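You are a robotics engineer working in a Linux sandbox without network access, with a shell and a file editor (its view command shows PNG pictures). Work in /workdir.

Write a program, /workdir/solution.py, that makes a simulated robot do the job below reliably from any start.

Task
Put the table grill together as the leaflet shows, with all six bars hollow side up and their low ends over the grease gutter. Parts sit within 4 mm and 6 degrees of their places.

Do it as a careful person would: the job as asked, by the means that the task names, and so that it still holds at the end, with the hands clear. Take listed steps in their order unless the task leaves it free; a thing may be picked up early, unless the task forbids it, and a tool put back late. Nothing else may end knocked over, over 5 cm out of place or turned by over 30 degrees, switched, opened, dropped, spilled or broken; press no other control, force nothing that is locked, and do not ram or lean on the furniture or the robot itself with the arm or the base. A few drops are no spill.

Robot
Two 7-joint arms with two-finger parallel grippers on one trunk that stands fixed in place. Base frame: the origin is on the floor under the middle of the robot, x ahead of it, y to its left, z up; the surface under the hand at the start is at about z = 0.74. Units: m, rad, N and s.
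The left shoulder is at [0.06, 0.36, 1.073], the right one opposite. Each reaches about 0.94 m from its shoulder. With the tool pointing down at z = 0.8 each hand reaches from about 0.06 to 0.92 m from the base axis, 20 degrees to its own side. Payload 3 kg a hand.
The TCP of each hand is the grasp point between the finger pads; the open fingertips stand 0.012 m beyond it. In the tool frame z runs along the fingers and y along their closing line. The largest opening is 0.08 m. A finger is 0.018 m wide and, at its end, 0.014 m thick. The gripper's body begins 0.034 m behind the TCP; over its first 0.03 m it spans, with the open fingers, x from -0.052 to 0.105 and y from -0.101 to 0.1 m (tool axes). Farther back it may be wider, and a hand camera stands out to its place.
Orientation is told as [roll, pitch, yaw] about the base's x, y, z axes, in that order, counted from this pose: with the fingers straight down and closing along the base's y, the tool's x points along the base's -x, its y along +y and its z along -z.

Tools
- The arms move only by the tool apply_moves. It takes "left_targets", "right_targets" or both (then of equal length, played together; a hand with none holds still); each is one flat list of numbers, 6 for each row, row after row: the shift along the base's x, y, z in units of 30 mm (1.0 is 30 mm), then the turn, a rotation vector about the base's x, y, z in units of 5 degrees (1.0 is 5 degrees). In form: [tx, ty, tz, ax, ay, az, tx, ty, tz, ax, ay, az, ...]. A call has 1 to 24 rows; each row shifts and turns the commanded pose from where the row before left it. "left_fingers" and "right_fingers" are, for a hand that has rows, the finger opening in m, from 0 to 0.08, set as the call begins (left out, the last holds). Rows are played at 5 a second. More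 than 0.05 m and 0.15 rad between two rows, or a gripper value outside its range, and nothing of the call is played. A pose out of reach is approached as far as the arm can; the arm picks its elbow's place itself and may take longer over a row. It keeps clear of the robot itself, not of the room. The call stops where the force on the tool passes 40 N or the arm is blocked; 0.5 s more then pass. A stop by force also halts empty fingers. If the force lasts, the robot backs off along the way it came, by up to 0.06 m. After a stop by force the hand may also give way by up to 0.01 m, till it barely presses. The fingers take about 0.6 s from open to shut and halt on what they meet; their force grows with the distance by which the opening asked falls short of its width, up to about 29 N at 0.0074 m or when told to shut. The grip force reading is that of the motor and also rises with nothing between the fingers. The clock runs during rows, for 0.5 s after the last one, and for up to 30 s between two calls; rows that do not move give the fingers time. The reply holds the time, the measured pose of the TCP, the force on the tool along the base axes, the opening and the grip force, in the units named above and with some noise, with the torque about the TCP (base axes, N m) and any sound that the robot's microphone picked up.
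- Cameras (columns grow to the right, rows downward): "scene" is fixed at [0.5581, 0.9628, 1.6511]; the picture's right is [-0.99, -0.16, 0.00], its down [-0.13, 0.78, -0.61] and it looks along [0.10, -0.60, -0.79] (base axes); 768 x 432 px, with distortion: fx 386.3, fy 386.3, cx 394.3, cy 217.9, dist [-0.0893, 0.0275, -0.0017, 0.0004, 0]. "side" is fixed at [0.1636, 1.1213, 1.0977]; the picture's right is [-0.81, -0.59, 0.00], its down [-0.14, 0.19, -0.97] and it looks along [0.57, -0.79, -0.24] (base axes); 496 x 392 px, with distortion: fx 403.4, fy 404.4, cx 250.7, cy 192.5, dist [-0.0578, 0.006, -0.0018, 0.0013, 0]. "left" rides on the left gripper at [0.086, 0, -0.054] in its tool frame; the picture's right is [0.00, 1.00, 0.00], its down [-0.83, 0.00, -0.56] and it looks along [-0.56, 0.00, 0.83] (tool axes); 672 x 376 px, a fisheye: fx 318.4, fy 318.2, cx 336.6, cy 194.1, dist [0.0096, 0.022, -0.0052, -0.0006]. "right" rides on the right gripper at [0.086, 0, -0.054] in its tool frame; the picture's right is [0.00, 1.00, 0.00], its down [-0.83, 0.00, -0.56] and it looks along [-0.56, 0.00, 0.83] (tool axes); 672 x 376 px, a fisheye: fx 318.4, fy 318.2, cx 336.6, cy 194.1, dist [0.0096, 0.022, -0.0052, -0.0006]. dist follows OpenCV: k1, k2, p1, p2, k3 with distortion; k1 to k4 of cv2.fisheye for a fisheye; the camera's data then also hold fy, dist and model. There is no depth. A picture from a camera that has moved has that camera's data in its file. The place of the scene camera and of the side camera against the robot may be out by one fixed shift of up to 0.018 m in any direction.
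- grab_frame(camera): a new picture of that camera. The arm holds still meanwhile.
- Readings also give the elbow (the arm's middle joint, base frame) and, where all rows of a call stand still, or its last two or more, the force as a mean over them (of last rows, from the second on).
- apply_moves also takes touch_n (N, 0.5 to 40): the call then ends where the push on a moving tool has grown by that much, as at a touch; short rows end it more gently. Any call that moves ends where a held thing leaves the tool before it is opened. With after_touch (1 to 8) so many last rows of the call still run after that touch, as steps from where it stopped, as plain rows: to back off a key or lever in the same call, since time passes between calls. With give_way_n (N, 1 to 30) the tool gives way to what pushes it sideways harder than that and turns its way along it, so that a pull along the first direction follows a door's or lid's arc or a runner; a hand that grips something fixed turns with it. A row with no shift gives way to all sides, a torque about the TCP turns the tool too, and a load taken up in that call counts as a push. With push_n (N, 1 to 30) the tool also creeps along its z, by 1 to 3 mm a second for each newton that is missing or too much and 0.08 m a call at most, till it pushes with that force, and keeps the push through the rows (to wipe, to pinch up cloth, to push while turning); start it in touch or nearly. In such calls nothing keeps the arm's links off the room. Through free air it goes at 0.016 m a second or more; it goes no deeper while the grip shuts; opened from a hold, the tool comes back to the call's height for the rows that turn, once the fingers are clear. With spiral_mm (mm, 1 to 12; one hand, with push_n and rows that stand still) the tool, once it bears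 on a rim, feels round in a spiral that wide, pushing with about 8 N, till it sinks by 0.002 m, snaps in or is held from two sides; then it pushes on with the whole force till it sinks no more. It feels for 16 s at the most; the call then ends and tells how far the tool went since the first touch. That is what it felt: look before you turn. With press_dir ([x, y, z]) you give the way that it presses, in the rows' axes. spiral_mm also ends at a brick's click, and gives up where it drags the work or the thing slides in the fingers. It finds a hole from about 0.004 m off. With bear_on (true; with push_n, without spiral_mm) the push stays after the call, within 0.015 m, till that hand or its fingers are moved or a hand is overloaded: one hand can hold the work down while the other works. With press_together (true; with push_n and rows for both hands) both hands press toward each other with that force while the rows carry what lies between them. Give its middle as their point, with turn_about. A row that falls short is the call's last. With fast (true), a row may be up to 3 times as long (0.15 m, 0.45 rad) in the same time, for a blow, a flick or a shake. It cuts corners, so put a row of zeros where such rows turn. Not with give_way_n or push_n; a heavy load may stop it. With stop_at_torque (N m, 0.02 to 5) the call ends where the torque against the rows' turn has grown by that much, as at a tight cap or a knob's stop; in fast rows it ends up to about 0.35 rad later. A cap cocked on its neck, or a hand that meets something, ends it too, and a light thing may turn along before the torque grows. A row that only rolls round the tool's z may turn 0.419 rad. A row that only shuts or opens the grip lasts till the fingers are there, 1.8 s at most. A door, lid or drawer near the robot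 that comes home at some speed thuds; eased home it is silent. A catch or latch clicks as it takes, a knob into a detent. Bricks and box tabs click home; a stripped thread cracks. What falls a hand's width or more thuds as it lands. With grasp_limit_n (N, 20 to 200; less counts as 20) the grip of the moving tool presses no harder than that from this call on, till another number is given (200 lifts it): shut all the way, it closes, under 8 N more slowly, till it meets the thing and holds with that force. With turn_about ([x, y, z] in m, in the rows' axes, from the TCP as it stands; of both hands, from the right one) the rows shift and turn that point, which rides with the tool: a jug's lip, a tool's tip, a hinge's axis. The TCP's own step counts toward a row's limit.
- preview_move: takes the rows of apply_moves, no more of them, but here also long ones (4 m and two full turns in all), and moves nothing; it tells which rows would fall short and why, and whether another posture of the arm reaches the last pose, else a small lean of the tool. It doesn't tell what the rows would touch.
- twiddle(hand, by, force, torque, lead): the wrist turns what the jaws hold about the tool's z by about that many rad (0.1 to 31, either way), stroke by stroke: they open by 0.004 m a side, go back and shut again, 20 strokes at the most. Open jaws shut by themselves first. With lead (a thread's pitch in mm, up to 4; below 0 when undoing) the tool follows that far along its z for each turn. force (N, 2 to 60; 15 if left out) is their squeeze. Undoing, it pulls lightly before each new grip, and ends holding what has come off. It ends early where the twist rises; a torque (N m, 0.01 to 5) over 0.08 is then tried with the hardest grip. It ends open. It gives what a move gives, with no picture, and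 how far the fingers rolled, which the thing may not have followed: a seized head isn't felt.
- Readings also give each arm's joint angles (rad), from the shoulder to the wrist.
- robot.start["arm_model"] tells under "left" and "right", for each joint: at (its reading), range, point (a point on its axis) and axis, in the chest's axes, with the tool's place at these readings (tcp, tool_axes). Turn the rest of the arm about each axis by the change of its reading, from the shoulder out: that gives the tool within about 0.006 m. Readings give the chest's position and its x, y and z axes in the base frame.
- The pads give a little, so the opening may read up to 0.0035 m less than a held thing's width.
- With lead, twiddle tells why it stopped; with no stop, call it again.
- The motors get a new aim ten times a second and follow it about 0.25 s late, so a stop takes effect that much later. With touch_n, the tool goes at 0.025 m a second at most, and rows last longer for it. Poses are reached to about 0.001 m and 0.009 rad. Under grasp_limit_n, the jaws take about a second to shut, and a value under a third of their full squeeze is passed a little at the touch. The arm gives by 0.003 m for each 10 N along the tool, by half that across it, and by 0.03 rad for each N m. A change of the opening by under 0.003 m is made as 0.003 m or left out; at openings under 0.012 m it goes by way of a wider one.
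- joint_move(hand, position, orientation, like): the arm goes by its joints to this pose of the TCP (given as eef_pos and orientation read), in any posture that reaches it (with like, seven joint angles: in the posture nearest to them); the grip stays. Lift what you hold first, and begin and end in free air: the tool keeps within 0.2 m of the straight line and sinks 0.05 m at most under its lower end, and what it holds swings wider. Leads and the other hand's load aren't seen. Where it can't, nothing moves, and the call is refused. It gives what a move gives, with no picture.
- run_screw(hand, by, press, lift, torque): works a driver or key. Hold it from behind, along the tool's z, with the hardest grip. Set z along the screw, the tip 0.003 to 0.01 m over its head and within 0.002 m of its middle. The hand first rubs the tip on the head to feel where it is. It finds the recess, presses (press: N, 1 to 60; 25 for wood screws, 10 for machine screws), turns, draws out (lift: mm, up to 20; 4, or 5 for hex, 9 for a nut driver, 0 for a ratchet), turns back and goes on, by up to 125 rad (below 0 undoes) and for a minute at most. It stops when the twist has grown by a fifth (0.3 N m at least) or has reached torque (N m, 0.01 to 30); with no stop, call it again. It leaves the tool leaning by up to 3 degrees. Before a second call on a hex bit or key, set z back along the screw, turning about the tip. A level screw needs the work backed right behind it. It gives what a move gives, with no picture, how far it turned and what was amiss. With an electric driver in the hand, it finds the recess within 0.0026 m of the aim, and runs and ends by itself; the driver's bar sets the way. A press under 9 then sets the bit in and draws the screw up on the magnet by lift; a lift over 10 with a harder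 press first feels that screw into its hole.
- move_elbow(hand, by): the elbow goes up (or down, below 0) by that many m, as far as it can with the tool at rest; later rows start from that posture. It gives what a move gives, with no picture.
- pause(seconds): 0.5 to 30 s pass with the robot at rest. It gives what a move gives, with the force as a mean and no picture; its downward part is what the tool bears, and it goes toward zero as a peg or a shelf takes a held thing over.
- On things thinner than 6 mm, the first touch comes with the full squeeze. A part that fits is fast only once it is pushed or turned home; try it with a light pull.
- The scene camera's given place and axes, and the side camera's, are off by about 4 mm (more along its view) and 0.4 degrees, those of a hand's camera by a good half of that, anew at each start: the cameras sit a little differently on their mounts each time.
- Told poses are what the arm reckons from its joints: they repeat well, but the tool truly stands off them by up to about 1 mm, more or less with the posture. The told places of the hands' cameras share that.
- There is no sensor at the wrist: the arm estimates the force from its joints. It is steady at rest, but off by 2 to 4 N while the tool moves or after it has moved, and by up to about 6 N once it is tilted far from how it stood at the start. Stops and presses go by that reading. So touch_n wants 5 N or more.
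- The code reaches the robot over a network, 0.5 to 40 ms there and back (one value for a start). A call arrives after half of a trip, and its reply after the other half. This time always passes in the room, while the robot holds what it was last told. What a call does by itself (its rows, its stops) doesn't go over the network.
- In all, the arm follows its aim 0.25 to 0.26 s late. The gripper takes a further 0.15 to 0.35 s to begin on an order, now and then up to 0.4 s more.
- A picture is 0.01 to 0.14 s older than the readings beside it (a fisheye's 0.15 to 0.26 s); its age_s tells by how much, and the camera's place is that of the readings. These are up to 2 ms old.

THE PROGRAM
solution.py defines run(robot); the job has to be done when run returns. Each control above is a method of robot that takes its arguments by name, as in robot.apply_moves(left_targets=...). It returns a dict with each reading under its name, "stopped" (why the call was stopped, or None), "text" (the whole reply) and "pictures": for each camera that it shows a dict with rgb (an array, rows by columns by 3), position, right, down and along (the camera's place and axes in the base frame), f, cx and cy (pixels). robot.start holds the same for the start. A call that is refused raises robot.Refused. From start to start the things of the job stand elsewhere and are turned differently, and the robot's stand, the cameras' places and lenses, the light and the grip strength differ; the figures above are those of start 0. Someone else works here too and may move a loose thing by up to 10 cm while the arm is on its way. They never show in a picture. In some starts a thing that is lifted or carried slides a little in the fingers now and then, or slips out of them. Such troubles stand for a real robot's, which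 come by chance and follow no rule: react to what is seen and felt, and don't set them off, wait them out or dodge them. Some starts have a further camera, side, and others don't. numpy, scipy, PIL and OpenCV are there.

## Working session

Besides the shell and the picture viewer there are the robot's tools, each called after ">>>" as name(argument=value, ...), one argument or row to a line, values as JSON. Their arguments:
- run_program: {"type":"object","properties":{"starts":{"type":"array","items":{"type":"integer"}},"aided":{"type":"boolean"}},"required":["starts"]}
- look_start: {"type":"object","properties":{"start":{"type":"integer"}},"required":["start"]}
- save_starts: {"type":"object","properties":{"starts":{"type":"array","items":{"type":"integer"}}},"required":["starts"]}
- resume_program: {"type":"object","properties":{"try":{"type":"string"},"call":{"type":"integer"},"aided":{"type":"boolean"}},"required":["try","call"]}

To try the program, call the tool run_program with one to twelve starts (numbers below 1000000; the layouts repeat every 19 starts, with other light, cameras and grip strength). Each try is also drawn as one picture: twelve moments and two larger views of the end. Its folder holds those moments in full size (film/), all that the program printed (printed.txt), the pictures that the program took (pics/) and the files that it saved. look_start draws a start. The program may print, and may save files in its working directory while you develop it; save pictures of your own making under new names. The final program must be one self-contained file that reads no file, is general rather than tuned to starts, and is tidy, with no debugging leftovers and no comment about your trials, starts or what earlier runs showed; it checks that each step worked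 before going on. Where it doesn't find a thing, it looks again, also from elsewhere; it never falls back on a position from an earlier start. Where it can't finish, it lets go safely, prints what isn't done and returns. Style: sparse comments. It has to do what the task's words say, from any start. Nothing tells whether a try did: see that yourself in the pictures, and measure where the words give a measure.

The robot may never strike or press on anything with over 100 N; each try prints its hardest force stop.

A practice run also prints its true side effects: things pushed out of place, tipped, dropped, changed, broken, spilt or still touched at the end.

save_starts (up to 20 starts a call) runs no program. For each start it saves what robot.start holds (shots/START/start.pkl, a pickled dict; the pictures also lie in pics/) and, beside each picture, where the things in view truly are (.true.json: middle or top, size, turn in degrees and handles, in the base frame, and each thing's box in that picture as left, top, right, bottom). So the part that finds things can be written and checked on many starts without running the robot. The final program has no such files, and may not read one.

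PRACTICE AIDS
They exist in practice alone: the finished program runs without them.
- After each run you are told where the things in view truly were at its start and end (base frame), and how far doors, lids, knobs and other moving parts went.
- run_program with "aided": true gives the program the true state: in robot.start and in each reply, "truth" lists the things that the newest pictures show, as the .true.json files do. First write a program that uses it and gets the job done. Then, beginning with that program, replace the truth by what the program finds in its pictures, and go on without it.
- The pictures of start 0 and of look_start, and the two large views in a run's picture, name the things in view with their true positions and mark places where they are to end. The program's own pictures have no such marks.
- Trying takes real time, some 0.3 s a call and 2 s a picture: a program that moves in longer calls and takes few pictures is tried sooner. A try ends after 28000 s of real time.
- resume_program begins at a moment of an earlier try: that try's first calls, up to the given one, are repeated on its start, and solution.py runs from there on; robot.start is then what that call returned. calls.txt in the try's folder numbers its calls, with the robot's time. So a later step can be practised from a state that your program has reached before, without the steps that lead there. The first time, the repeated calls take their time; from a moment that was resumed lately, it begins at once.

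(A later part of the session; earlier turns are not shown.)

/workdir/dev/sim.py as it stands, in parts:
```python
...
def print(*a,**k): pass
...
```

>>> run_program(
  starts=[436,437,438,439,440,441,442,443,444,445,446,447],
  aided=false,
)

```text
start 436: the program ran to its end; ended at 535 s after 275 calls; force stops 0; side effects: none; picture: runs/100_start436/film.png
truly, at the start (base frame, m): table brazier middle [0.813, 0.073, 0.789], turned -102.0 degrees; coal pan middle [0.852, 0.469, 0.754], turned 21.0 degrees; grease gutter middle [0.639, 0.054, 0.75], turned 83.0 degrees; notched rail middle [0.74, 0.34, 0.771], turned 0.0 degrees; notched rail middle [0.74, 0.29, 0.771], turned 0.0 degrees; grill bar middle [0.806, -0.187, 0.769], turned -116.0 degrees; grill bar middle [0.789, -0.223, 0.769], turned -116.0 degrees; grill bar middle [0.771, -0.259, 0.769], turned -116.0 degrees; grill bar middle [0.753, -0.295, 0.769], turned -116.0 degrees; grill bar middle [0.736, -0.331, 0.769], turned -116.0 degrees; grill bar middle [0.718, -0.366, 0.769], turned -116.0 degrees; notched block middle [0.762, -0.277, 0.754], turned -116.0 degrees; slotted block middle [0.74, 0.315, 0.752], turned -90.0 degrees
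truly, at the end (base frame, m): table brazier middle [0.674, 0.039, 0.789], turned -101.0 degrees; coal pan middle [0.691, 0.036, 0.778], turned 79.0 degrees; grease gutter middle [0.595, 0.054, 0.808], turned 79.0 degrees; notched rail middle [0.633, 0.047, 0.823], turned -101.0 degrees; notched rail middle [0.75, 0.024, 0.831], turned -101.0 degrees; grill bar middle [0.662, -0.05, 0.846], turned -101.0 degrees; grill bar middle [0.689, 0.091, 0.846], turned -101.0 degrees; grill bar middle [0.669, -0.015, 0.846], turned -101.0 degrees; grill bar middle [0.676, 0.02, 0.846], turned -101.0 degrees; grill bar middle [0.683, 0.056, 0.846], turned -101.0 degrees; grill bar middle [0.697, 0.126, 0.846], turned -101.0 degrees
The grill is put together.

start 437: the program ran to its end; ended at 485 s after 253 calls; force stops 0; side effects: none; picture: runs/100_start437/film.png
truly, at the start (base frame, m): table brazier middle [0.767, 0.216, 0.789], turned -84.0 degrees; coal pan middle [0.732, 0.678, 0.754], turned 143.0 degrees; grease gutter middle [0.57, 0.243, 0.75], turned -99.0 degrees; notched rail middle [0.802, 0.503, 0.771], turned 9.0 degrees; notched rail middle [0.81, 0.454, 0.771], turned 9.0 degrees; grill bar middle [0.696, -0.001, 0.769], turned -88.0 degrees; grill bar middle [0.697, -0.041, 0.769], turned -88.0 degrees; grill bar middle [0.698, -0.081, 0.769], turned -88.0 degrees; grill bar middle [0.699, -0.121, 0.769], turned -88.0 degrees; grill bar middle [0.701, -0.161, 0.769], turned -88.0 degrees; grill bar middle [0.702, -0.201, 0.769], turned -88.0 degrees; notched block middle [0.699, -0.101, 0.754], turned -88.0 degrees
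truly, at the end (base frame, m): table brazier middle [0.767, 0.216, 0.789], turned -84.0 degrees; coal pan middle [0.785, 0.218, 0.778], turned 96.0 degrees; grease gutter middle [0.685, 0.207, 0.808], turned 96.0 degrees; notched rail middle [0.845, 0.224, 0.831], turned -84.0 degrees; notched rail middle [0.725, 0.212, 0.823], turned -84.0 degrees; grill bar middle [0.767, 0.27, 0.846], turned -85.0 degrees; grill bar middle [0.773, 0.199, 0.846], turned -85.0 degrees; grill bar middle [0.777, 0.163, 0.846], turned -85.0 degrees; grill bar middle [0.771, 0.235, 0.846], turned -85.0 degrees; grill bar middle [0.763, 0.306, 0.846], turned -85.0 degrees; grill bar middle [0.782, 0.127, 0.846], turned -85.0 degrees
The grill is put together.

start 438: the program ran to its end; ended at 614 s after 303 calls; force stops 0; side effects: none; picture: runs/100_start438/film.png
truly, at the start (base frame, m): table brazier middle [0.752, 0.23, 0.789], turned -174.0 degrees; coal pan middle [0.796, 0.633, 0.754], turned -105.0 degrees; grease gutter middle [0.732, 0.046, 0.75], turned -179.0 degrees; notched rail middle [0.737, 0.452, 0.771], turned 1.0 degrees; notched rail middle [0.738, 0.402, 0.771], turned 1.0 degrees; grill bar middle [0.83, -0.066, 0.769], turned -88.0 degrees; grill bar middle [0.831, -0.106, 0.769], turned -88.0 degrees; grill bar middle [0.832, -0.146, 0.769], turned -88.0 degrees; grill bar middle [0.833, -0.186, 0.769], turned -88.0 degrees; grill bar middle [0.834, -0.226, 0.769], turned -88.0 degrees; grill bar middle [0.836, -0.266, 0.769], turned -88.0 degrees; notched block middle [0.833, -0.166, 0.754], turned -88.0 degrees; slotted block middle [0.737, 0.427, 0.752], turned -89.0 degrees
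truly, at the end (base frame, m): table brazier middle [0.667, 0.134, 0.789], turned -173.0 degrees; coal pan middle [0.669, 0.116, 0.778], turned -173.0 degrees; grease gutter middle [0.658, 0.215, 0.808], turned -173.0 degrees; notched rail middle [0.677, 0.057, 0.831], turned 7.0 degrees; notched rail middle [0.663, 0.176, 0.823], turned 7.0 degrees; grill bar middle [0.757, 0.141, 0.846], turned -173.0 degrees; grill bar middle [0.686, 0.131, 0.846], turned 7.0 degrees; grill bar middle [0.722, 0.135, 0.846], turned 7.0 degrees; grill bar middle [0.579, 0.118, 0.846], turned -173.0 degrees; grill bar middle [0.615, 0.122, 0.846], turned 7.0 degrees; grill bar middle [0.65, 0.126, 0.846], turned 7.0 degrees
Trying again: the brazier is no longer where it was.
Trying again: the fingers did not get hold of the bar.
The grill is put together.

start 439: the program ran to its end; ended at 525 s after 264 calls; force stops 0; side effects: none; picture: runs/100_start439/film.png
truly, at the start (base frame, m): table brazier middle [0.748, 0.165, 0.789], turned -93.0 degrees; coal pan middle [0.729, 0.659, 0.754], turned 50.0 degrees; grease gutter middle [0.603, -0.017, 0.75], turned 88.0 degrees; notched rail middle [0.811, 0.451, 0.771], turned 11.0 degrees; notched rail middle [0.82, 0.402, 0.771], turned 11.0 degrees; grill bar middle [0.765, -0.034, 0.769], turned -88.0 degrees; grill bar middle [0.766, -0.074, 0.769], turned -88.0 degrees; grill bar middle [0.768, -0.114, 0.769], turned -88.0 degrees; grill bar middle [0.769, -0.154, 0.769], turned -88.0 degrees; grill bar middle [0.77, -0.194, 0.769], turned -88.0 degrees; grill bar middle [0.771, -0.234, 0.769], turned -88.0 degrees; slotted block middle [0.816, 0.426, 0.752], turned -79.0 degrees; notched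 block middle [0.768, -0.134, 0.754], turned -88.0 degrees
truly, at the end (base frame, m): table brazier middle [0.708, 0.2, 0.789], turned -94.0 degrees; coal pan middle [0.727, 0.199, 0.778], turned -93.0 degrees; grease gutter middle [0.627, 0.206, 0.808], turned 86.0 degrees; notched rail middle [0.785, 0.196, 0.831], turned -94.0 degrees; notched rail middle [0.666, 0.202, 0.823], turned -94.0 degrees; grill bar middle [0.714, 0.218, 0.846], turned -93.0 degrees; grill bar middle [0.716, 0.254, 0.846], turned -93.0 degrees; grill bar middle [0.718, 0.29, 0.846], turned -93.0 degrees; grill bar middle [0.708, 0.11, 0.846], turned -93.0 degrees; grill bar middle [0.71, 0.146, 0.846], turned -93.0 degrees; grill bar middle [0.712, 0.182, 0.846], turned -93.0 degrees
The grill is put together.

start 440: the program ran to its end; ended at 581 s after 289 calls; force stops 0; side effects: none; picture: runs/100_start440/film.png
truly, at the start (base frame, m): table brazier middle [0.75, 0.168, 0.789], turned -92.0 degrees; coal pan middle [0.723, 0.635, 0.754], turned 68.0 degrees; grease gutter middle [0.592, 0.066, 0.75], turned -100.0 degrees; notched rail middle [0.805, 0.444, 0.771], turned -2.0 degrees; notched rail middle [0.803, 0.394, 0.771], turned -2.0 degrees; grill bar middle [0.84, -0.076, 0.769], turned -120.0 degrees; grill bar middle [0.82, -0.111, 0.769], turned -120.0 degrees; grill bar middle [0.8, -0.146, 0.769], turned -120.0 degrees; grill bar middle [0.78, -0.181, 0.769], turned -120.0 degrees; grill bar middle [0.761, -0.215, 0.769], turned -120.0 degrees; grill bar middle [0.741, -0.25, 0.769], turned -120.0 degrees; slotted block middle [0.804, 0.419, 0.752], turned -92.0 degrees; notched block middle [0.79, -0.163, 0.754], turned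 -120.0 degrees
truly, at the end (base frame, m): table brazier middle [0.642, 0.151, 0.789], turned -92.0 degrees; coal pan middle [0.659, 0.151, 0.778], turned 88.0 degrees; grease gutter middle [0.56, 0.154, 0.808], turned -92.0 degrees; notched rail middle [0.6, 0.153, 0.823], turned -92.0 degrees; notched rail middle [0.72, 0.148, 0.831], turned -92.0 degrees; grill bar middle [0.651, 0.241, 0.846], turned -92.0 degrees; grill bar middle [0.649, 0.205, 0.846], turned -92.0 degrees; grill bar middle [0.647, 0.169, 0.846], turned -92.0 degrees; grill bar middle [0.647, 0.133, 0.846], turned -92.0 degrees; grill bar middle [0.644, 0.061, 0.846], turned -92.0 degrees; grill bar middle [0.645, 0.097, 0.846], turned -92.0 degrees
Trying again: the brazier is no longer where it was.
The grill is put together.

start 441: the program ran to its end; ended at 476 s after 247 calls; force stops 0; side effects: none; picture: runs/100_start441/film.png
truly, at the start (base frame, m): table brazier middle [0.778, 0.216, 0.789], turned -87.0 degrees; coal pan middle [0.781, 0.685, 0.754], turned 149.0 degrees; grease gutter middle [0.634, 0.341, 0.75], turned -92.0 degrees; notched rail middle [0.779, 0.533, 0.771], turned -1.0 degrees; notched rail middle [0.778, 0.483, 0.771], turned -1.0 degrees; grill bar middle [0.685, -0.012, 0.769], turned -68.0 degrees; grill bar middle [0.701, -0.049, 0.769], turned -68.0 degrees; grill bar middle [0.716, -0.086, 0.769], turned -68.0 degrees; grill bar middle [0.731, -0.123, 0.769], turned -68.0 degrees; grill bar middle [0.746, -0.16, 0.769], turned -68.0 degrees; grill bar middle [0.762, -0.197, 0.769], turned -68.0 degrees; notched block middle [0.723, -0.104, 0.754], turned -68.0 degrees
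truly, at the end (base frame, m): table brazier middle [0.778, 0.216, 0.789], turned -87.0 degrees; coal pan middle [0.796, 0.217, 0.778], turned 93.0 degrees; grease gutter middle [0.697, 0.21, 0.808], turned -87.0 degrees; notched rail middle [0.736, 0.213, 0.823], turned -87.0 degrees; notched rail middle [0.856, 0.221, 0.831], turned -86.0 degrees; grill bar middle [0.784, 0.198, 0.846], turned -86.0 degrees; grill bar middle [0.782, 0.234, 0.846], turned -86.0 degrees; grill bar middle [0.78, 0.27, 0.846], turned -86.0 degrees; grill bar middle [0.778, 0.306, 0.846], turned -86.0 degrees; grill bar middle [0.788, 0.126, 0.846], turned -86.0 degrees; grill bar middle [0.786, 0.162, 0.846], turned -86.0 degrees
The grill is put together.

start 442: the program ran to its end; ended at 644 s after 313 calls; force stops 0; side effects: none; picture: runs/100_start442/film.png
truly, at the start (base frame, m): table brazier middle [0.843, 0.012, 0.789], turned -92.0 degrees; coal pan middle [0.84, 0.482, 0.754], turned 8.0 degrees; grease gutter middle [0.638, 0.007, 0.75], turned 84.0 degrees; notched rail middle [0.794, 0.298, 0.771], turned 8.0 degrees; notched rail middle [0.8, 0.249, 0.771], turned 8.0 degrees; grill bar middle [0.786, -0.204, 0.769], turned -89.0 degrees; grill bar middle [0.786, -0.244, 0.769], turned -89.0 degrees; grill bar middle [0.787, -0.284, 0.769], turned -89.0 degrees; grill bar middle [0.788, -0.324, 0.769], turned -89.0 degrees; grill bar middle [0.789, -0.364, 0.769], turned -89.0 degrees; grill bar middle [0.79, -0.404, 0.769], turned -89.0 degrees; notched block middle [0.788, -0.304, 0.754], turned -89.0 degrees; slotted block middle [0.797, 0.273, 0.752], turned -82.0 degrees
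truly, at the end (base frame, m): table brazier middle [0.665, 0.052, 0.789], turned -92.0 degrees; coal pan middle [0.683, 0.052, 0.778], turned 88.0 degrees; grease gutter middle [0.585, 0.055, 0.808], turned 88.0 degrees; notched rail middle [0.743, 0.05, 0.831], turned -92.0 degrees; notched rail middle [0.623, 0.054, 0.823], turned -92.0 degrees; grill bar middle [0.667, -0.038, 0.846], turned -92.0 degrees; grill bar middle [0.673, 0.142, 0.846], turned -92.0 degrees; grill bar middle [0.671, 0.07, 0.846], turned -92.0 degrees; grill bar middle [0.67, 0.034, 0.846], turned -92.0 degrees; grill bar middle [0.669, -0.002, 0.846], turned -92.0 degrees; grill bar middle [0.672, 0.106, 0.846], turned -92.0 degrees
Trying again: the right arm was stopped on its way.
Trying again: the gutter has left the fingers.
Trying again: the right arm was stopped on its way.
Trying again: the gutter has left the fingers.
The grill is put together.

start 443: the program ran to its end; ended at 673 s after 333 calls; force stops 0; side effects: none; picture: runs/100_start443/film.png
truly, at the start (base frame, m): table brazier middle [0.789, 0.171, 0.789], turned -89.0 degrees; coal pan middle [0.681, 0.626, 0.754], turned -92.0 degrees; grease gutter middle [0.622, 0.167, 0.75], turned -78.0 degrees; notched rail middle [0.708, 0.441, 0.771], turned 5.0 degrees; notched rail middle [0.712, 0.391, 0.771], turned 5.0 degrees; grill bar middle [0.665, -0.055, 0.769], turned -78.0 degrees; grill bar middle [0.673, -0.095, 0.769], turned -78.0 degrees; grill bar middle [0.682, -0.134, 0.769], turned -78.0 degrees; grill bar middle [0.69, -0.173, 0.769], turned -78.0 degrees; grill bar middle [0.698, -0.212, 0.769], turned -78.0 degrees; grill bar middle [0.707, -0.251, 0.769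], turned -78.0 degrees; notched block middle [0.686, -0.153, 0.754], turned -78.0 degrees; slotted block middle [0.71, 0.416, 0.752], turned -85.0 degrees
truly, at the end (base frame, m): table brazier middle [0.73, 0.154, 0.789], turned -89.0 degrees; coal pan middle [0.748, 0.156, 0.778], turned -88.0 degrees; grease gutter middle [0.649, 0.153, 0.808], turned -89.0 degrees; notched rail middle [0.688, 0.154, 0.823], turned -89.0 degrees; notched rail middle [0.808, 0.156, 0.831], turned -89.0 degrees; grill bar middle [0.733, 0.245, 0.846], turned -89.0 degrees; grill bar middle [0.735, 0.173, 0.846], turned -89.0 degrees; grill bar middle [0.734, 0.209, 0.846], turned -89.0 degrees; grill bar middle [0.737, 0.065, 0.846], turned -89.0 degrees; grill bar middle [0.736, 0.101, 0.846], turned -89.0 degrees; grill bar middle [0.735, 0.137, 0.846], turned -89.0 degrees
Trying again: the left arm was stopped on its way.
Trying again: the rail has left the fingers.
Trying again: the gutter has left the fingers.
Trying again: the gutter has left the fingers.
The grill is put together.

start 444: the program ran to its end; ended at 550 s after 280 calls; force stops 0; side effects: none; picture: runs/100_start444/film.png
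truly, at the start (base frame, m): table brazier middle [0.899, 0.104, 0.789], turned -93.0 degrees; coal pan middle [0.833, 0.521, 0.754], turned 164.0 degrees; grease gutter middle [0.684, 0.273, 0.75], turned -99.0 degrees; notched rail middle [0.864, 0.37, 0.771], turned -4.0 degrees; notched rail middle [0.861, 0.32, 0.771], turned -4.0 degrees; grill bar middle [0.773, -0.115, 0.769], turned -98.0 degrees; grill bar middle [0.767, -0.155, 0.769], turned -98.0 degrees; grill bar middle [0.762, -0.194, 0.769], turned -98.0 degrees; grill bar middle [0.756, -0.234, 0.769], turned -98.0 degrees; grill bar middle [0.751, -0.274, 0.769], turned -98.0 degrees; grill bar middle [0.746, -0.313, 0.769], turned -98.0 degrees; notched block middle [0.759, -0.214, 0.754], turned -98.0 degrees
truly, at the end (base frame, m): table brazier middle [0.722, 0.125, 0.789], turned -93.0 degrees; coal pan middle [0.74, 0.124, 0.778], turned 88.0 degrees; grease gutter middle [0.64, 0.128, 0.808], turned -93.0 degrees; notched rail middle [0.8, 0.122, 0.831], turned -93.0 degrees; notched rail middle [0.68, 0.127, 0.823], turned 87.0 degrees; grill bar middle [0.724, 0.035, 0.846], turned -93.0 degrees; grill bar middle [0.731, 0.215, 0.846], turned -93.0 degrees; grill bar middle [0.726, 0.107, 0.846], turned -93.0 degrees; grill bar middle [0.725, 0.071, 0.846], turned -93.0 degrees; grill bar middle [0.728, 0.143, 0.846], turned -93.0 degrees; grill bar middle [0.729, 0.179, 0.846], turned -93.0 degrees
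Trying again: the gutter has left the fingers.
The grill is put together.

start 445: the program ran to its end; ended at 550 s after 277 calls; force stops 0; side effects: none; picture: runs/100_start445/film.png
truly, at the start (base frame, m): table brazier middle [0.781, 0.201, 0.789], turned 0.0 degrees; coal pan middle [0.662, 0.708, 0.754], turned -67.0 degrees; grease gutter middle [0.711, 0.34, 0.75], turned -4.0 degrees; notched rail middle [0.785, 0.512, 0.771], turned 4.0 degrees; notched rail middle [0.788, 0.462, 0.771], turned 4.0 degrees; grill bar middle [0.639, -0.035, 0.769], turned -56.0 degrees; grill bar middle [0.661, -0.068, 0.769], turned -56.0 degrees; grill bar middle [0.683, -0.102, 0.769], turned -56.0 degrees; grill bar middle [0.706, -0.135, 0.769], turned -56.0 degrees; grill bar middle [0.728, -0.168, 0.769], turned -56.0 degrees; grill bar middle [0.75, -0.202, 0.769], turned -56.0 degrees; notched block middle [0.695, -0.118, 0.754], turned -56.0 degrees
truly, at the end (base frame, m): table brazier middle [0.724, 0.144, 0.789], turned -1.0 degrees; coal pan middle [0.724, 0.162, 0.778], turned -1.0 degrees; grease gutter middle [0.723, 0.064, 0.808], turned 179.0 degrees; notched rail middle [0.724, 0.222, 0.831], turned 0.0 degrees; notched rail middle [0.723, 0.102, 0.823], turned -1.0 degrees; grill bar middle [0.813, 0.15, 0.846], turned 179.0 degrees; grill bar middle [0.741, 0.15, 0.846], turned -1.0 degrees; grill bar middle [0.777, 0.15, 0.846], turned 179.0 degrees; grill bar middle [0.633, 0.15, 0.846], turned -1.0 degrees; grill bar middle [0.669, 0.149, 0.846], turned -1.0 degrees; grill bar middle [0.705, 0.149, 0.846], turned -1.0 degrees
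Trying again: the left arm was stopped on its way.
Trying again: the coal pan has left the fingers.
The grill is put together.

start 446: the program ran to its end; ended at 530 s after 274 calls; force stops 0; side effects: none; picture: runs/100_start446/film.png
truly, at the start (base frame, m): table brazier middle [0.813, 0.06, 0.789], turned -85.0 degrees; coal pan middle [0.749, 0.505, 0.754], turned 57.0 degrees; grease gutter middle [0.623, 0.169, 0.75], turned -86.0 degrees; notched rail middle [0.821, 0.329, 0.771], turned 6.0 degrees; notched rail middle [0.827, 0.279, 0.771], turned 6.0 degrees; grill bar middle [0.742, -0.182, 0.769], turned -95.0 degrees; grill bar middle [0.738, -0.222, 0.769], turned -95.0 degrees; grill bar middle [0.734, -0.262, 0.769], turned -95.0 degrees; grill bar middle [0.731, -0.301, 0.769], turned -95.0 degrees; grill bar middle [0.727, -0.341, 0.769], turned -95.0 degrees; grill bar middle [0.724, -0.381, 0.769], turned -95.0 degrees; notched block middle [0.733, -0.281, 0.754], turned -95.0 degrees
truly, at the end (base frame, m): table brazier middle [0.696, 0.061, 0.789], turned -85.0 degrees; coal pan middle [0.714, 0.062, 0.778], turned 95.0 degrees; grease gutter middle [0.615, 0.054, 0.808], turned -85.0 degrees; notched rail middle [0.773, 0.068, 0.831], turned -85.0 degrees; notched rail middle [0.654, 0.057, 0.823], turned -85.0 degrees; grill bar middle [0.7, 0.079, 0.846], turned -85.0 degrees; grill bar middle [0.703, 0.043, 0.846], turned -85.0 degrees; grill bar middle [0.696, 0.115, 0.846], turned -85.0 degrees; grill bar middle [0.693, 0.151, 0.846], turned -85.0 degrees; grill bar middle [0.706, 0.008, 0.846], turned -85.0 degrees; grill bar middle [0.709, -0.028, 0.846], turned -85.0 degrees
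The grill is put together.

start 447: the program ran to its end; ended at 586 s after 293 calls; force stops 0; side effects: none; picture: runs/100_start447/film.png
truly, at the start (base frame, m): table brazier middle [0.823, 0.221, 0.789], turned 80.0 degrees; coal pan middle [0.765, 0.692, 0.754], turned 153.0 degrees; grease gutter middle [0.646, 0.213, 0.75], turned -92.0 degrees; notched rail middle [0.751, 0.51, 0.771], turned 3.0 degrees; notched rail middle [0.753, 0.46, 0.771], turned 3.0 degrees; grill bar middle [0.791, -0.05, 0.769], turned -120.0 degrees; grill bar middle [0.771, -0.084, 0.769], turned -120.0 degrees; grill bar middle [0.751, -0.119, 0.769], turned -120.0 degrees; grill bar middle [0.731, -0.154, 0.769], turned -120.0 degrees; grill bar middle [0.711, -0.188, 0.769], turned -120.0 degrees; grill bar middle [0.691, -0.223, 0.769], turned -120.0 degrees; notched block middle [0.741, -0.136, 0.754], turned -120.0 degrees
truly, at the end (base frame, m): table brazier middle [0.706, 0.208, 0.789], turned 81.0 degrees; coal pan middle [0.689, 0.211, 0.778], turned -99.0 degrees; grease gutter middle [0.786, 0.196, 0.808], turned -99.0 degrees; notched rail middle [0.747, 0.202, 0.823], turned -99.0 degrees; notched rail middle [0.629, 0.221, 0.831], turned -99.0 degrees; grill bar middle [0.703, 0.227, 0.846], turned -99.0 degrees; grill bar middle [0.715, 0.298, 0.846], turned -99.0 degrees; grill bar middle [0.709, 0.263, 0.846], turned -99.0 degrees; grill bar middle [0.697, 0.192, 0.846], turned -99.0 degrees; grill bar middle [0.692, 0.156, 0.846], turned -99.0 degrees; grill bar middle [0.686, 0.12, 0.846], turned -99.0 degrees
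Trying again: the gutter has left the fingers.
The grill is put together.
```

```bash
cd /workdir && cmp solution.py dev/final_v10.py && cmp solution.py runs/100_start447/solution.py && echo same && cat > dev/g100.txt <<'EOF'
436: 674 39 -101 | 691 36 778 79 | 595 54 808 79 | 633 47 823 -101 750 24 831 -101 | 662 -50 846 -101 689 91 846 -101 669 -15 846 -101 676 20 846 -101 683 56 846 -101 697 126 846 -101
437: 767 216 -84 | 785 218 778 96 | 685 207 808 96 | 845 224 831 -84 725 212 823 -84 | 767 270 846 -85 773 199 846 -85 777 163 846 -85 771 235 846 -85 763 306 846 -85 782 127 846 -85
438: 667 134 -173 | 669 116 778 -173 | 658 215 808 -173 | 677 57 831 7 663 176 823 7 | 757 141 846 -173 686 131 846 7 722 135 846 7 579 118 846 -173 615 122 846 7 650 126 846 7
439: 708 200 -94 | 727 199 778 -93 | 627 206 808 86 | 785 196 831 -94 666 202 823 -94 | 714 218 846 -93 716 254 846 -93 718 290 846 -93 708 110 846 -93 710 146 846 -93 712 182 846 -93
440: 642 151 -92 | 659 151 778 88 | 560 154 808 -92 | 600 153 823 -92 720 148 831 -92 | 651 241 846 -92 649 205 846 -92 647 169 846 -92 647 133 846 -92 644 61 846 -92 645 97 846 -92
441: 778 216 -87 | 796 217 778 93 | 697 210 808 -87 | 736 213 823 -87 856 221 831 -86 | 784 198 846 -86 782 234 846 -86 780 270 846 -86 778 306 846 -86 788 126 846 -86 786 162 846 -86
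442: 665 52 -92 | 683 52 778 88 | 585 55 808 88 | 743 50 831 -92 623 54 823 -92 | 667 -38 846 -92 673 142 846 -92 671 70 846 -92 670 34 846 -92 669 -2 846 -92 672 106 846 -92
443: 730 154 -89 | 748 156 778 -88 | 649 153 808 -89 | 688 154 823 -89 808 156 831 -89 | 733 245 846 -89 735 173 846 -89 734 209 846 -89 737 65 846 -89 736 101 846 -89 735 137 846 -89
444: 722 125 -93 | 740 124 778 88 | 640 128 808 -93 | 800 122 831 -93 680 127 823 87 | 724 35 846 -93 731 215 846 -93 726 107 846 -93 725 71 846 -93 728 143 846 -93 729 179 846 -93
445: 724 144 -1 | 724 162 778 -1 | 723 64 808 179 | 724 222 831 0 723 102 823 -1 | 813 150 846 179 741 150 846 -1 777 150 846 179 633 150 846 -1 669 149 846 -1 705 149 846 -1
446: 696 61 -85 | 714 62 778 95 | 615 54 808 -85 | 773 68 831 -85 654 57 823 -85 | 700 79 846 -85 703 43 846 -85 696 115 846 -85 693 151 846 -85 706 8 846 -85 709 -28 846 -85
447: 706 208 81 | 689 211 778 -99 | 786 196 808 -99 | 747 202 823 -99 629 221 831 -99 | 703 227 846 -99 715 298 846 -99 709 263 846 -99 697 192 846 -99 692 156 846 -99 686 120 846 -99
EOF
python3 dev/grade2.py dev/g100.txt
python3 - <<'E'
def load(p):
    L=[l.split() for l in open(p)]
    L=[(int(a[0]),float(a[1]),a[3][0]) for a in L if a and a[0].isdigit()]
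    return [(n,round(t-(L[i-1][1] if i else 0),1),k) for i,(n,t,k) in enumerate(L)]
for s in (442,443,444,445,447):
    print(s)
    print(' '.join(f"{n}:{d}" if k=='a' else '|' if k=='g' else f'{n}{k}' for n,d,k in load(f'runs/100_start{s}/calls.txt') if 28<n<205))
E
```

```text
same
436 n 2 6 worst 1.2 mm (1.1-1.7) yaw 0 {'pan': 0.8, 'gut': 1.1, 'rail': 0.6, 'bar': 1.2}
437 n 2 6 worst 1.9 mm (1.7-2.1) yaw 1 {'pan': 0.2, 'gut': 1.1, 'rail': 0.5, 'bar': 1.9}
438 n 2 6 worst 2.0 mm (1.5-2.8) yaw 0 {'pan': 0.2, 'gut': 0.9, 'rail': 1.2, 'bar': 2.0}
439 n 2 6 worst 2.4 mm (1.6-3.1) yaw 1 {'pan': 1.1, 'gut': 0.4, 'rail': 1.7, 'bar': 2.4}
440 n 2 6 worst 1.6 mm (1.5-1.8) yaw 0 {'pan': 1.2, 'gut': 0.6, 'rail': 0.5, 'bar': 1.6}
441 n 2 6 worst 1.8 mm (1.4-2.5) yaw 1 {'pan': 0.1, 'gut': 1.8, 'rail': 0.9, 'bar': 1.3}
442 n 2 6 worst 1.5 mm (1.4-2.0) yaw 0 {'pan': 0.6, 'gut': 1.5, 'rail': 0.7, 'bar': 1.2}
443 n 2 6 worst 1.7 mm (1.6-2.4) yaw 1 {'pan': 1.7, 'gut': 0.6, 'rail': 0.7, 'bar': 1.7}
444 n 2 6 worst 1.9 mm (1.4-2.5) yaw 1 {'pan': 0.1, 'gut': 1.4, 'rail': 1.1, 'bar': 1.9}
445 n 2 6 worst 2.2 mm (1.8-2.7) yaw 1 {'pan': 0.3, 'gut': 1.5, 'rail': 1.4, 'bar': 2.2}
446 n 2 6 worst 1.3 mm (1.1-1.9) yaw 0 {'pan': 0.6, 'gut': 0.2, 'rail': 0.7, 'bar': 1.3}
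447 n 2 6 worst 0.9 mm (0.9-1.6) yaw 0 {'pan': 0.8, 'gut': 0.9, 'rail': 0.8, 'bar': 0.9}
442
| 30:8.8 31:4.9 | 33:2.6 34:6.3 | 36:1.9 37:1.8 38:1.5 39:2.9 40:1.2 41:4.5 42:4.5 | 44:2.0 | 46:3.0 | 48:8.5 49:4.7 | 51:1.8 52:6.3 | 54:1.1 55:1.8 56:1.7 57:2.9 58:1.3 59:4.5 60:4.6 | 62:1.7 | 64:5.2 65:4.9 | 67:8.7 | 69:1.8 70:6.4 | 72:1.2 73:1.7 74:1.8 75:2.9 76:3.5 | 78:1.6 79:6.8 | 81:1.2 82:2.7 | 84:1.6 85:2.3 86:8.2 87:5.0 | 89:1.9 90:4.4 | 92:2.4 93:1.7 94:5.3 95:1.3 96:2.6 97:2.3 98:2.7 | 100:5.0 | 102:1.6 103:6.0 | 105:1.2 106:1.8 107:1.5 108:2.9 109:4.8 | 111:1.3 112:4.5 | 114:1.2 115:3.5 | 117:1.8 118:2.3 119:2.4 | 121:4.5 | 123:1.8 124:5.0 | 126:1.3 127:2.2 128:1.8 129:2.9 130:4.9 | 132:1.3 133:2.8 | 135:1.3 136:3.4 | 138:1.8 139:2.3 140:2.1 | 142:4.4 | 144:1.4 145:5.0 | 147:1.4 148:2.2 149:1.7 150:3.0 151:4.9 | 153:1.3 154:3.2 | 156:1.3 157:3.5 | 159:1.8 160:2.3 161:2.1 | 163:4.4 164:3.9 | 166:1.8 167:6.4 | 169:1.1 170:1.8 171:1.7 172:3.1 173:3.9 | 175:1.6 176:4.4 | 178:1.3 179:2.7 | 181:1.9 182:2.3 183:2.4 | 185:4.4 | 187:1.9 188:5.8 | 190:1.3 191:1.6 192:1.7 193:3.0 194:5.1 | 196:1.4 197:2.9 | 199:1.4 200:2.7 | 202:1.6 203:2.4 204:1.9
443
| 30:7.8 31:5.7 | 33:1.5 34:6.4 | 36:1.1 37:1.7 38:1.7 39:3.0 40:2.9 | 42:1.4 43:6.8 | 45:1.1 46:2.7 | 48:1.6 49:2.3 50:8.9 51:0.7 52:4.5 | 54:2.0 55:4.3 | 57:2.3 58:1.8 59:2.9 60:1.9 61:2.3 62:2.5 | 64:7.0 | 66:1.6 67:5.9 | 69:1.2 70:1.8 71:1.5 72:2.9 73:4.5 | 75:1.2 76:4.5 | 78:1.3 79:3.4 | 81:1.6 82:2.3 83:2.4 | 85:4.2 | 87:1.8 88:5.0 | 90:1.3 91:2.2 92:1.7 93:2.9 94:4.7 | 96:1.5 97:3.1 | 99:1.3 100:3.4 | 102:1.6 103:2.3 104:2.1 | 106:4.1 | 108:1.8 109:5.0 | 111:1.3 112:2.2 113:1.5 114:2.9 115:1.2 116:1.9 | 118:1.9 | 120:10.0 | 122:4.7 | 124:1.6 125:4.7 | 127:1.1 128:2.2 129:1.9 130:3.0 131:4.7 | 133:1.3 134:2.8 | 136:1.3 137:3.4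 | 139:1.8 140:2.3 141:2.1 | 143:4.3 144:4.5 | 146:1.9 147:6.4 | 149:1.1 150:1.8 151:1.5 152:2.3 153:1.3 154:5.5 155:0.7 156:4.5 | 158:1.9 | 160:2.8 | 162:6.7 163:4.8 | 165:2.0 166:6.4 | 168:1.1 169:1.7 170:1.7 171:1.9 172:1.3 173:5.3 174:0.7 175:3.9 | 177:1.7 | 179:3.0 | 181:6.6 182:4.9 | 184:1.8 185:6.3 | 187:1.2 188:1.7 189:1.5 190:2.9 191:2.9 | 193:1.6 194:4.4 | 196:1.3 197:2.7 | 199:1.6 200:2.3 201:2.1 | 203:5.2 204:5.1
444
| 30:8.3 | 32:1.8 33:6.2 | 35:1.5 36:1.8 37:1.5 38:2.9 39:3.4 | 41:1.7 42:4.9 43:2.4 44:5.2 | 46:1.7 | 48:3.0 | 50:7.8 | 52:2.1 53:4.5 | 55:2.4 56:1.5 57:5.3 58:1.1 59:2.3 60:2.4 61:2.5 | 63:5.0 | 65:1.5 66:6.0 | 68:1.2 69:1.8 70:1.7 71:2.9 72:4.5 | 74:1.2 75:4.5 | 77:1.3 78:3.5 | 80:1.8 81:2.3 82:2.3 | 84:4.1 | 86:1.9 87:4.9 | 89:1.3 90:2.2 91:1.7 92:2.9 93:4.6 | 95:1.2 96:2.8 | 98:1.3 99:3.3 | 101:1.9 102:2.3 103:2.3 | 105:4.1 | 107:1.6 108:5.1 | 110:1.4 111:2.1 112:1.9 113:2.9 114:4.9 | 116:1.4 117:3.1 | 119:1.3 120:3.5 | 122:1.6 123:2.3 124:2.1 | 126:3.5 | 128:1.7 129:6.4 | 131:1.5 132:1.7 133:1.7 134:3.0 135:4.1 | 137:1.6 138:4.4 | 140:1.3 141:2.7 | 143:2.4 144:2.3 145:2.3 | 147:4.2 148:4.7 | 150:1.5 151:5.6 | 153:1.3 154:1.6 155:1.7 156:2.9 157:2.8 | 159:1.3 160:2.9 | 162:1.4 163:2.7 | 165:1.5 166:2.3 167:1.9 | 169:3.4 | 171:2.4 172:5.7 | 174:1.2 175:1.5 176:1.7 177:3.0 178:4.5 | 180:1.4 181:2.8 | 183:1.5 184:2.5 | 186:1.5 187:2.3 188:2.2 | 190:3.7 | 192:2.0 193:5.6 | 195:1.3 196:1.5 197:1.8 198:2.9 199:4.1 | 201:1.4 202:2.9 | 204:1.3
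445
| 30:8.3 | 32:2.3 33:4.6 | 35:2.3 36:1.6 37:3.5 38:2.2 39:2.3 40:2.8 | 42:8.5 | 44:1.7 45:6.0 | 47:1.2 48:1.8 49:1.8 50:2.9 51:2.4 52:3.7 | 54:1.7 | 56:3.1 | 58:8.6 | 60:1.6 61:6.0 | 63:1.2 64:1.8 65:1.7 66:3.0 67:4.9 | 69:1.5 70:4.5 | 72:1.3 73:3.4 | 75:1.8 76:2.3 77:2.4 | 79:3.3 | 81:1.9 82:5.0 | 84:1.3 85:2.2 86:1.8 87:2.9 88:3.6 | 90:1.5 91:2.8 | 93:1.3 94:3.5 | 96:1.9 97:2.3 98:2.1 | 100:2.7 | 102:1.8 103:5.1 | 105:1.2 106:2.3 107:1.7 108:3.0 109:4.1 | 111:1.6 112:3.2 | 114:1.4 115:3.4 | 117:1.9 118:2.4 119:2.1 | 121:2.8 | 123:1.8 124:6.4 | 126:1.5 127:1.8 128:1.7 129:3.0 130:5.3 131:2.8 | 133:1.6 134:4.5 | 136:1.3 137:2.8 | 139:1.7 140:2.3 141:2.3 | 143:6.2 144:2.7 | 146:1.9 147:5.6 | 149:1.2 150:1.7 151:1.5 152:2.9 153:5.4 154:0.9 | 156:1.4 157:2.8 | 159:1.4 160:2.7 | 162:1.5 163:2.4 164:1.9 | 166:3.3 | 168:1.9 169:5.7 | 171:1.3 172:1.6 173:1.7 174:3.0 175:3.9 | 177:1.4 178:2.8 | 180:1.4 181:2.7 | 183:1.7 184:2.3 185:2.1 | 187:5.3 | 189:1.8 190:5.6 | 192:1.2 193:1.7 194:1.7 195:2.9 196:5.4 197:0.9 | 199:1.3 200:2.8 | 202:1.4 203:1.9 |
447
| 30:6.8 | 32:2.6 33:6.2 | 35:1.2 36:1.8 37:1.7 38:1.8 39:1.4 40:3.3 | 42:1.9 | 44:2.9 | 46:5.9 | 48:2.4 49:6.3 | 51:1.2 52:1.8 53:1.6 54:2.9 55:4.8 | 57:1.2 58:6.8 | 60:1.2 61:2.7 | 63:1.6 64:2.3 65:8.7 66:0.8 | 68:2.0 69:3.9 | 71:2.4 72:1.7 73:4.6 74:2.1 75:2.4 76:2.3 | 78:5.5 | 80:1.7 81:6.0 | 83:1.2 84:1.8 85:1.8 86:2.9 87:5.4 | 89:1.3 90:4.6 | 92:1.3 93:3.5 | 95:1.7 96:2.3 97:2.4 | 99:4.0 | 101:1.9 102:5.1 | 104:1.3 105:2.2 106:1.8 107:2.9 108:5.0 | 110:1.5 111:3.2 | 113:1.3 114:3.5 | 116:1.9 117:2.3 118:2.2 | 120:4.4 | 122:2.9 123:5.1 | 125:1.3 126:2.3 127:1.7 128:3.0 129:4.9 | 131:1.4 132:2.9 | 134:1.4 135:3.4 | 137:1.9 138:2.4 139:2.1 | 141:4.6 | 143:2.3 144:6.3 | 146:1.1 147:1.8 148:1.8 149:2.9 150:5.1 | 152:1.4 153:4.5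 | 155:1.4 156:2.7 | 158:1.7 159:2.4 160:2.3 | 162:4.5 163:4.1 | 165:1.9 166:5.6 | 168:1.3 169:1.7 170:1.7 171:3.0 172:3.7 | 174:1.4 175:2.8 | 177:1.4 178:2.7 | 180:1.5 181:2.4 182:1.9 | 184:5.2 185:4.9 | 187:1.6 188:5.7 | 190:1.4 191:1.6 192:1.8 193:2.9 194:3.4 | 196:1.5 197:2.8 | 199:1.4 200:2.8 | 202:1.6 203:2.3 204:2.2
```

View /workdir/runs/100_start443/film.png

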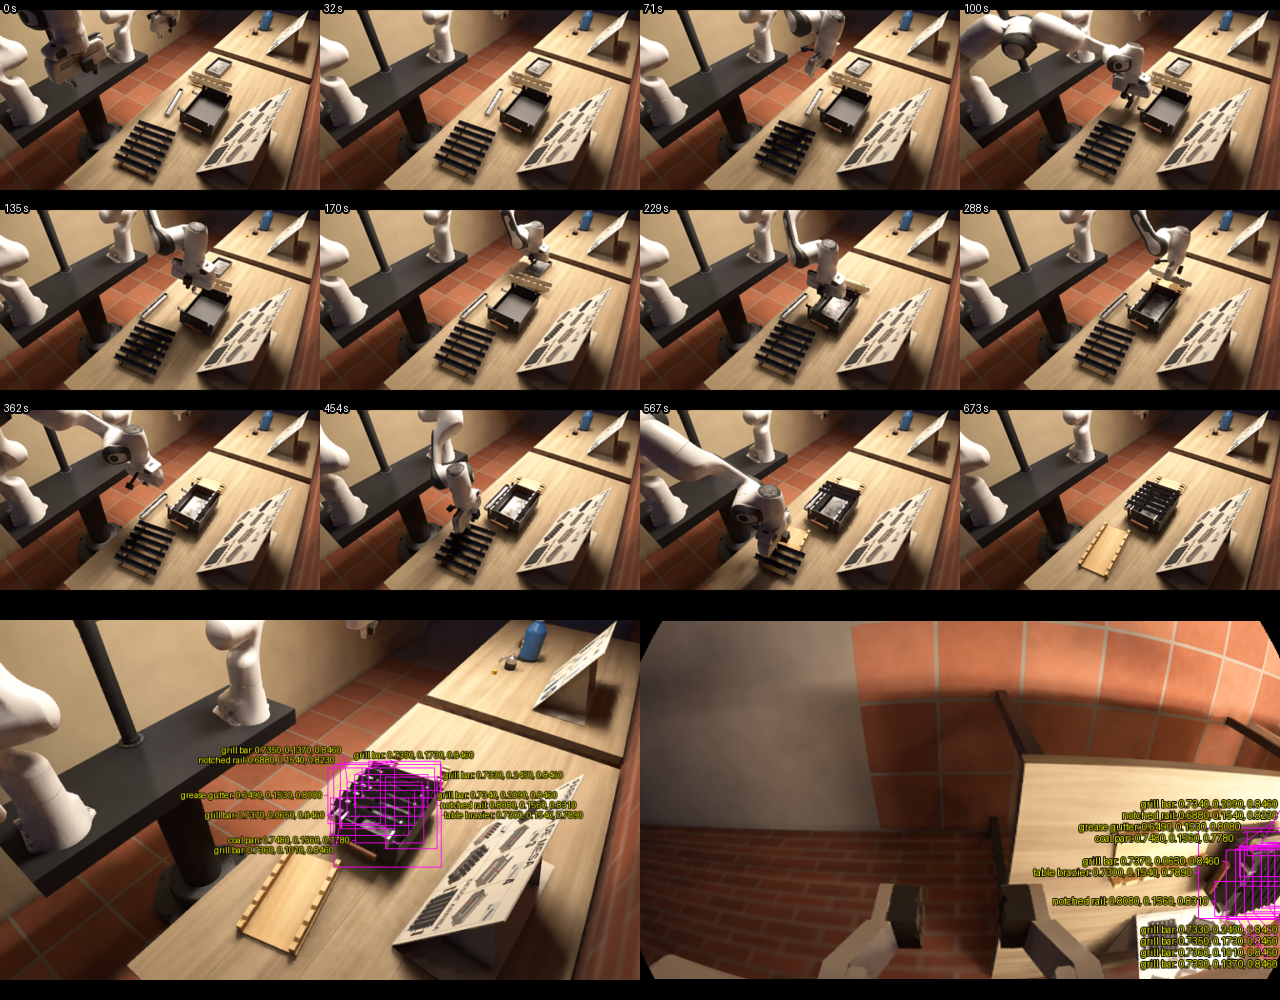

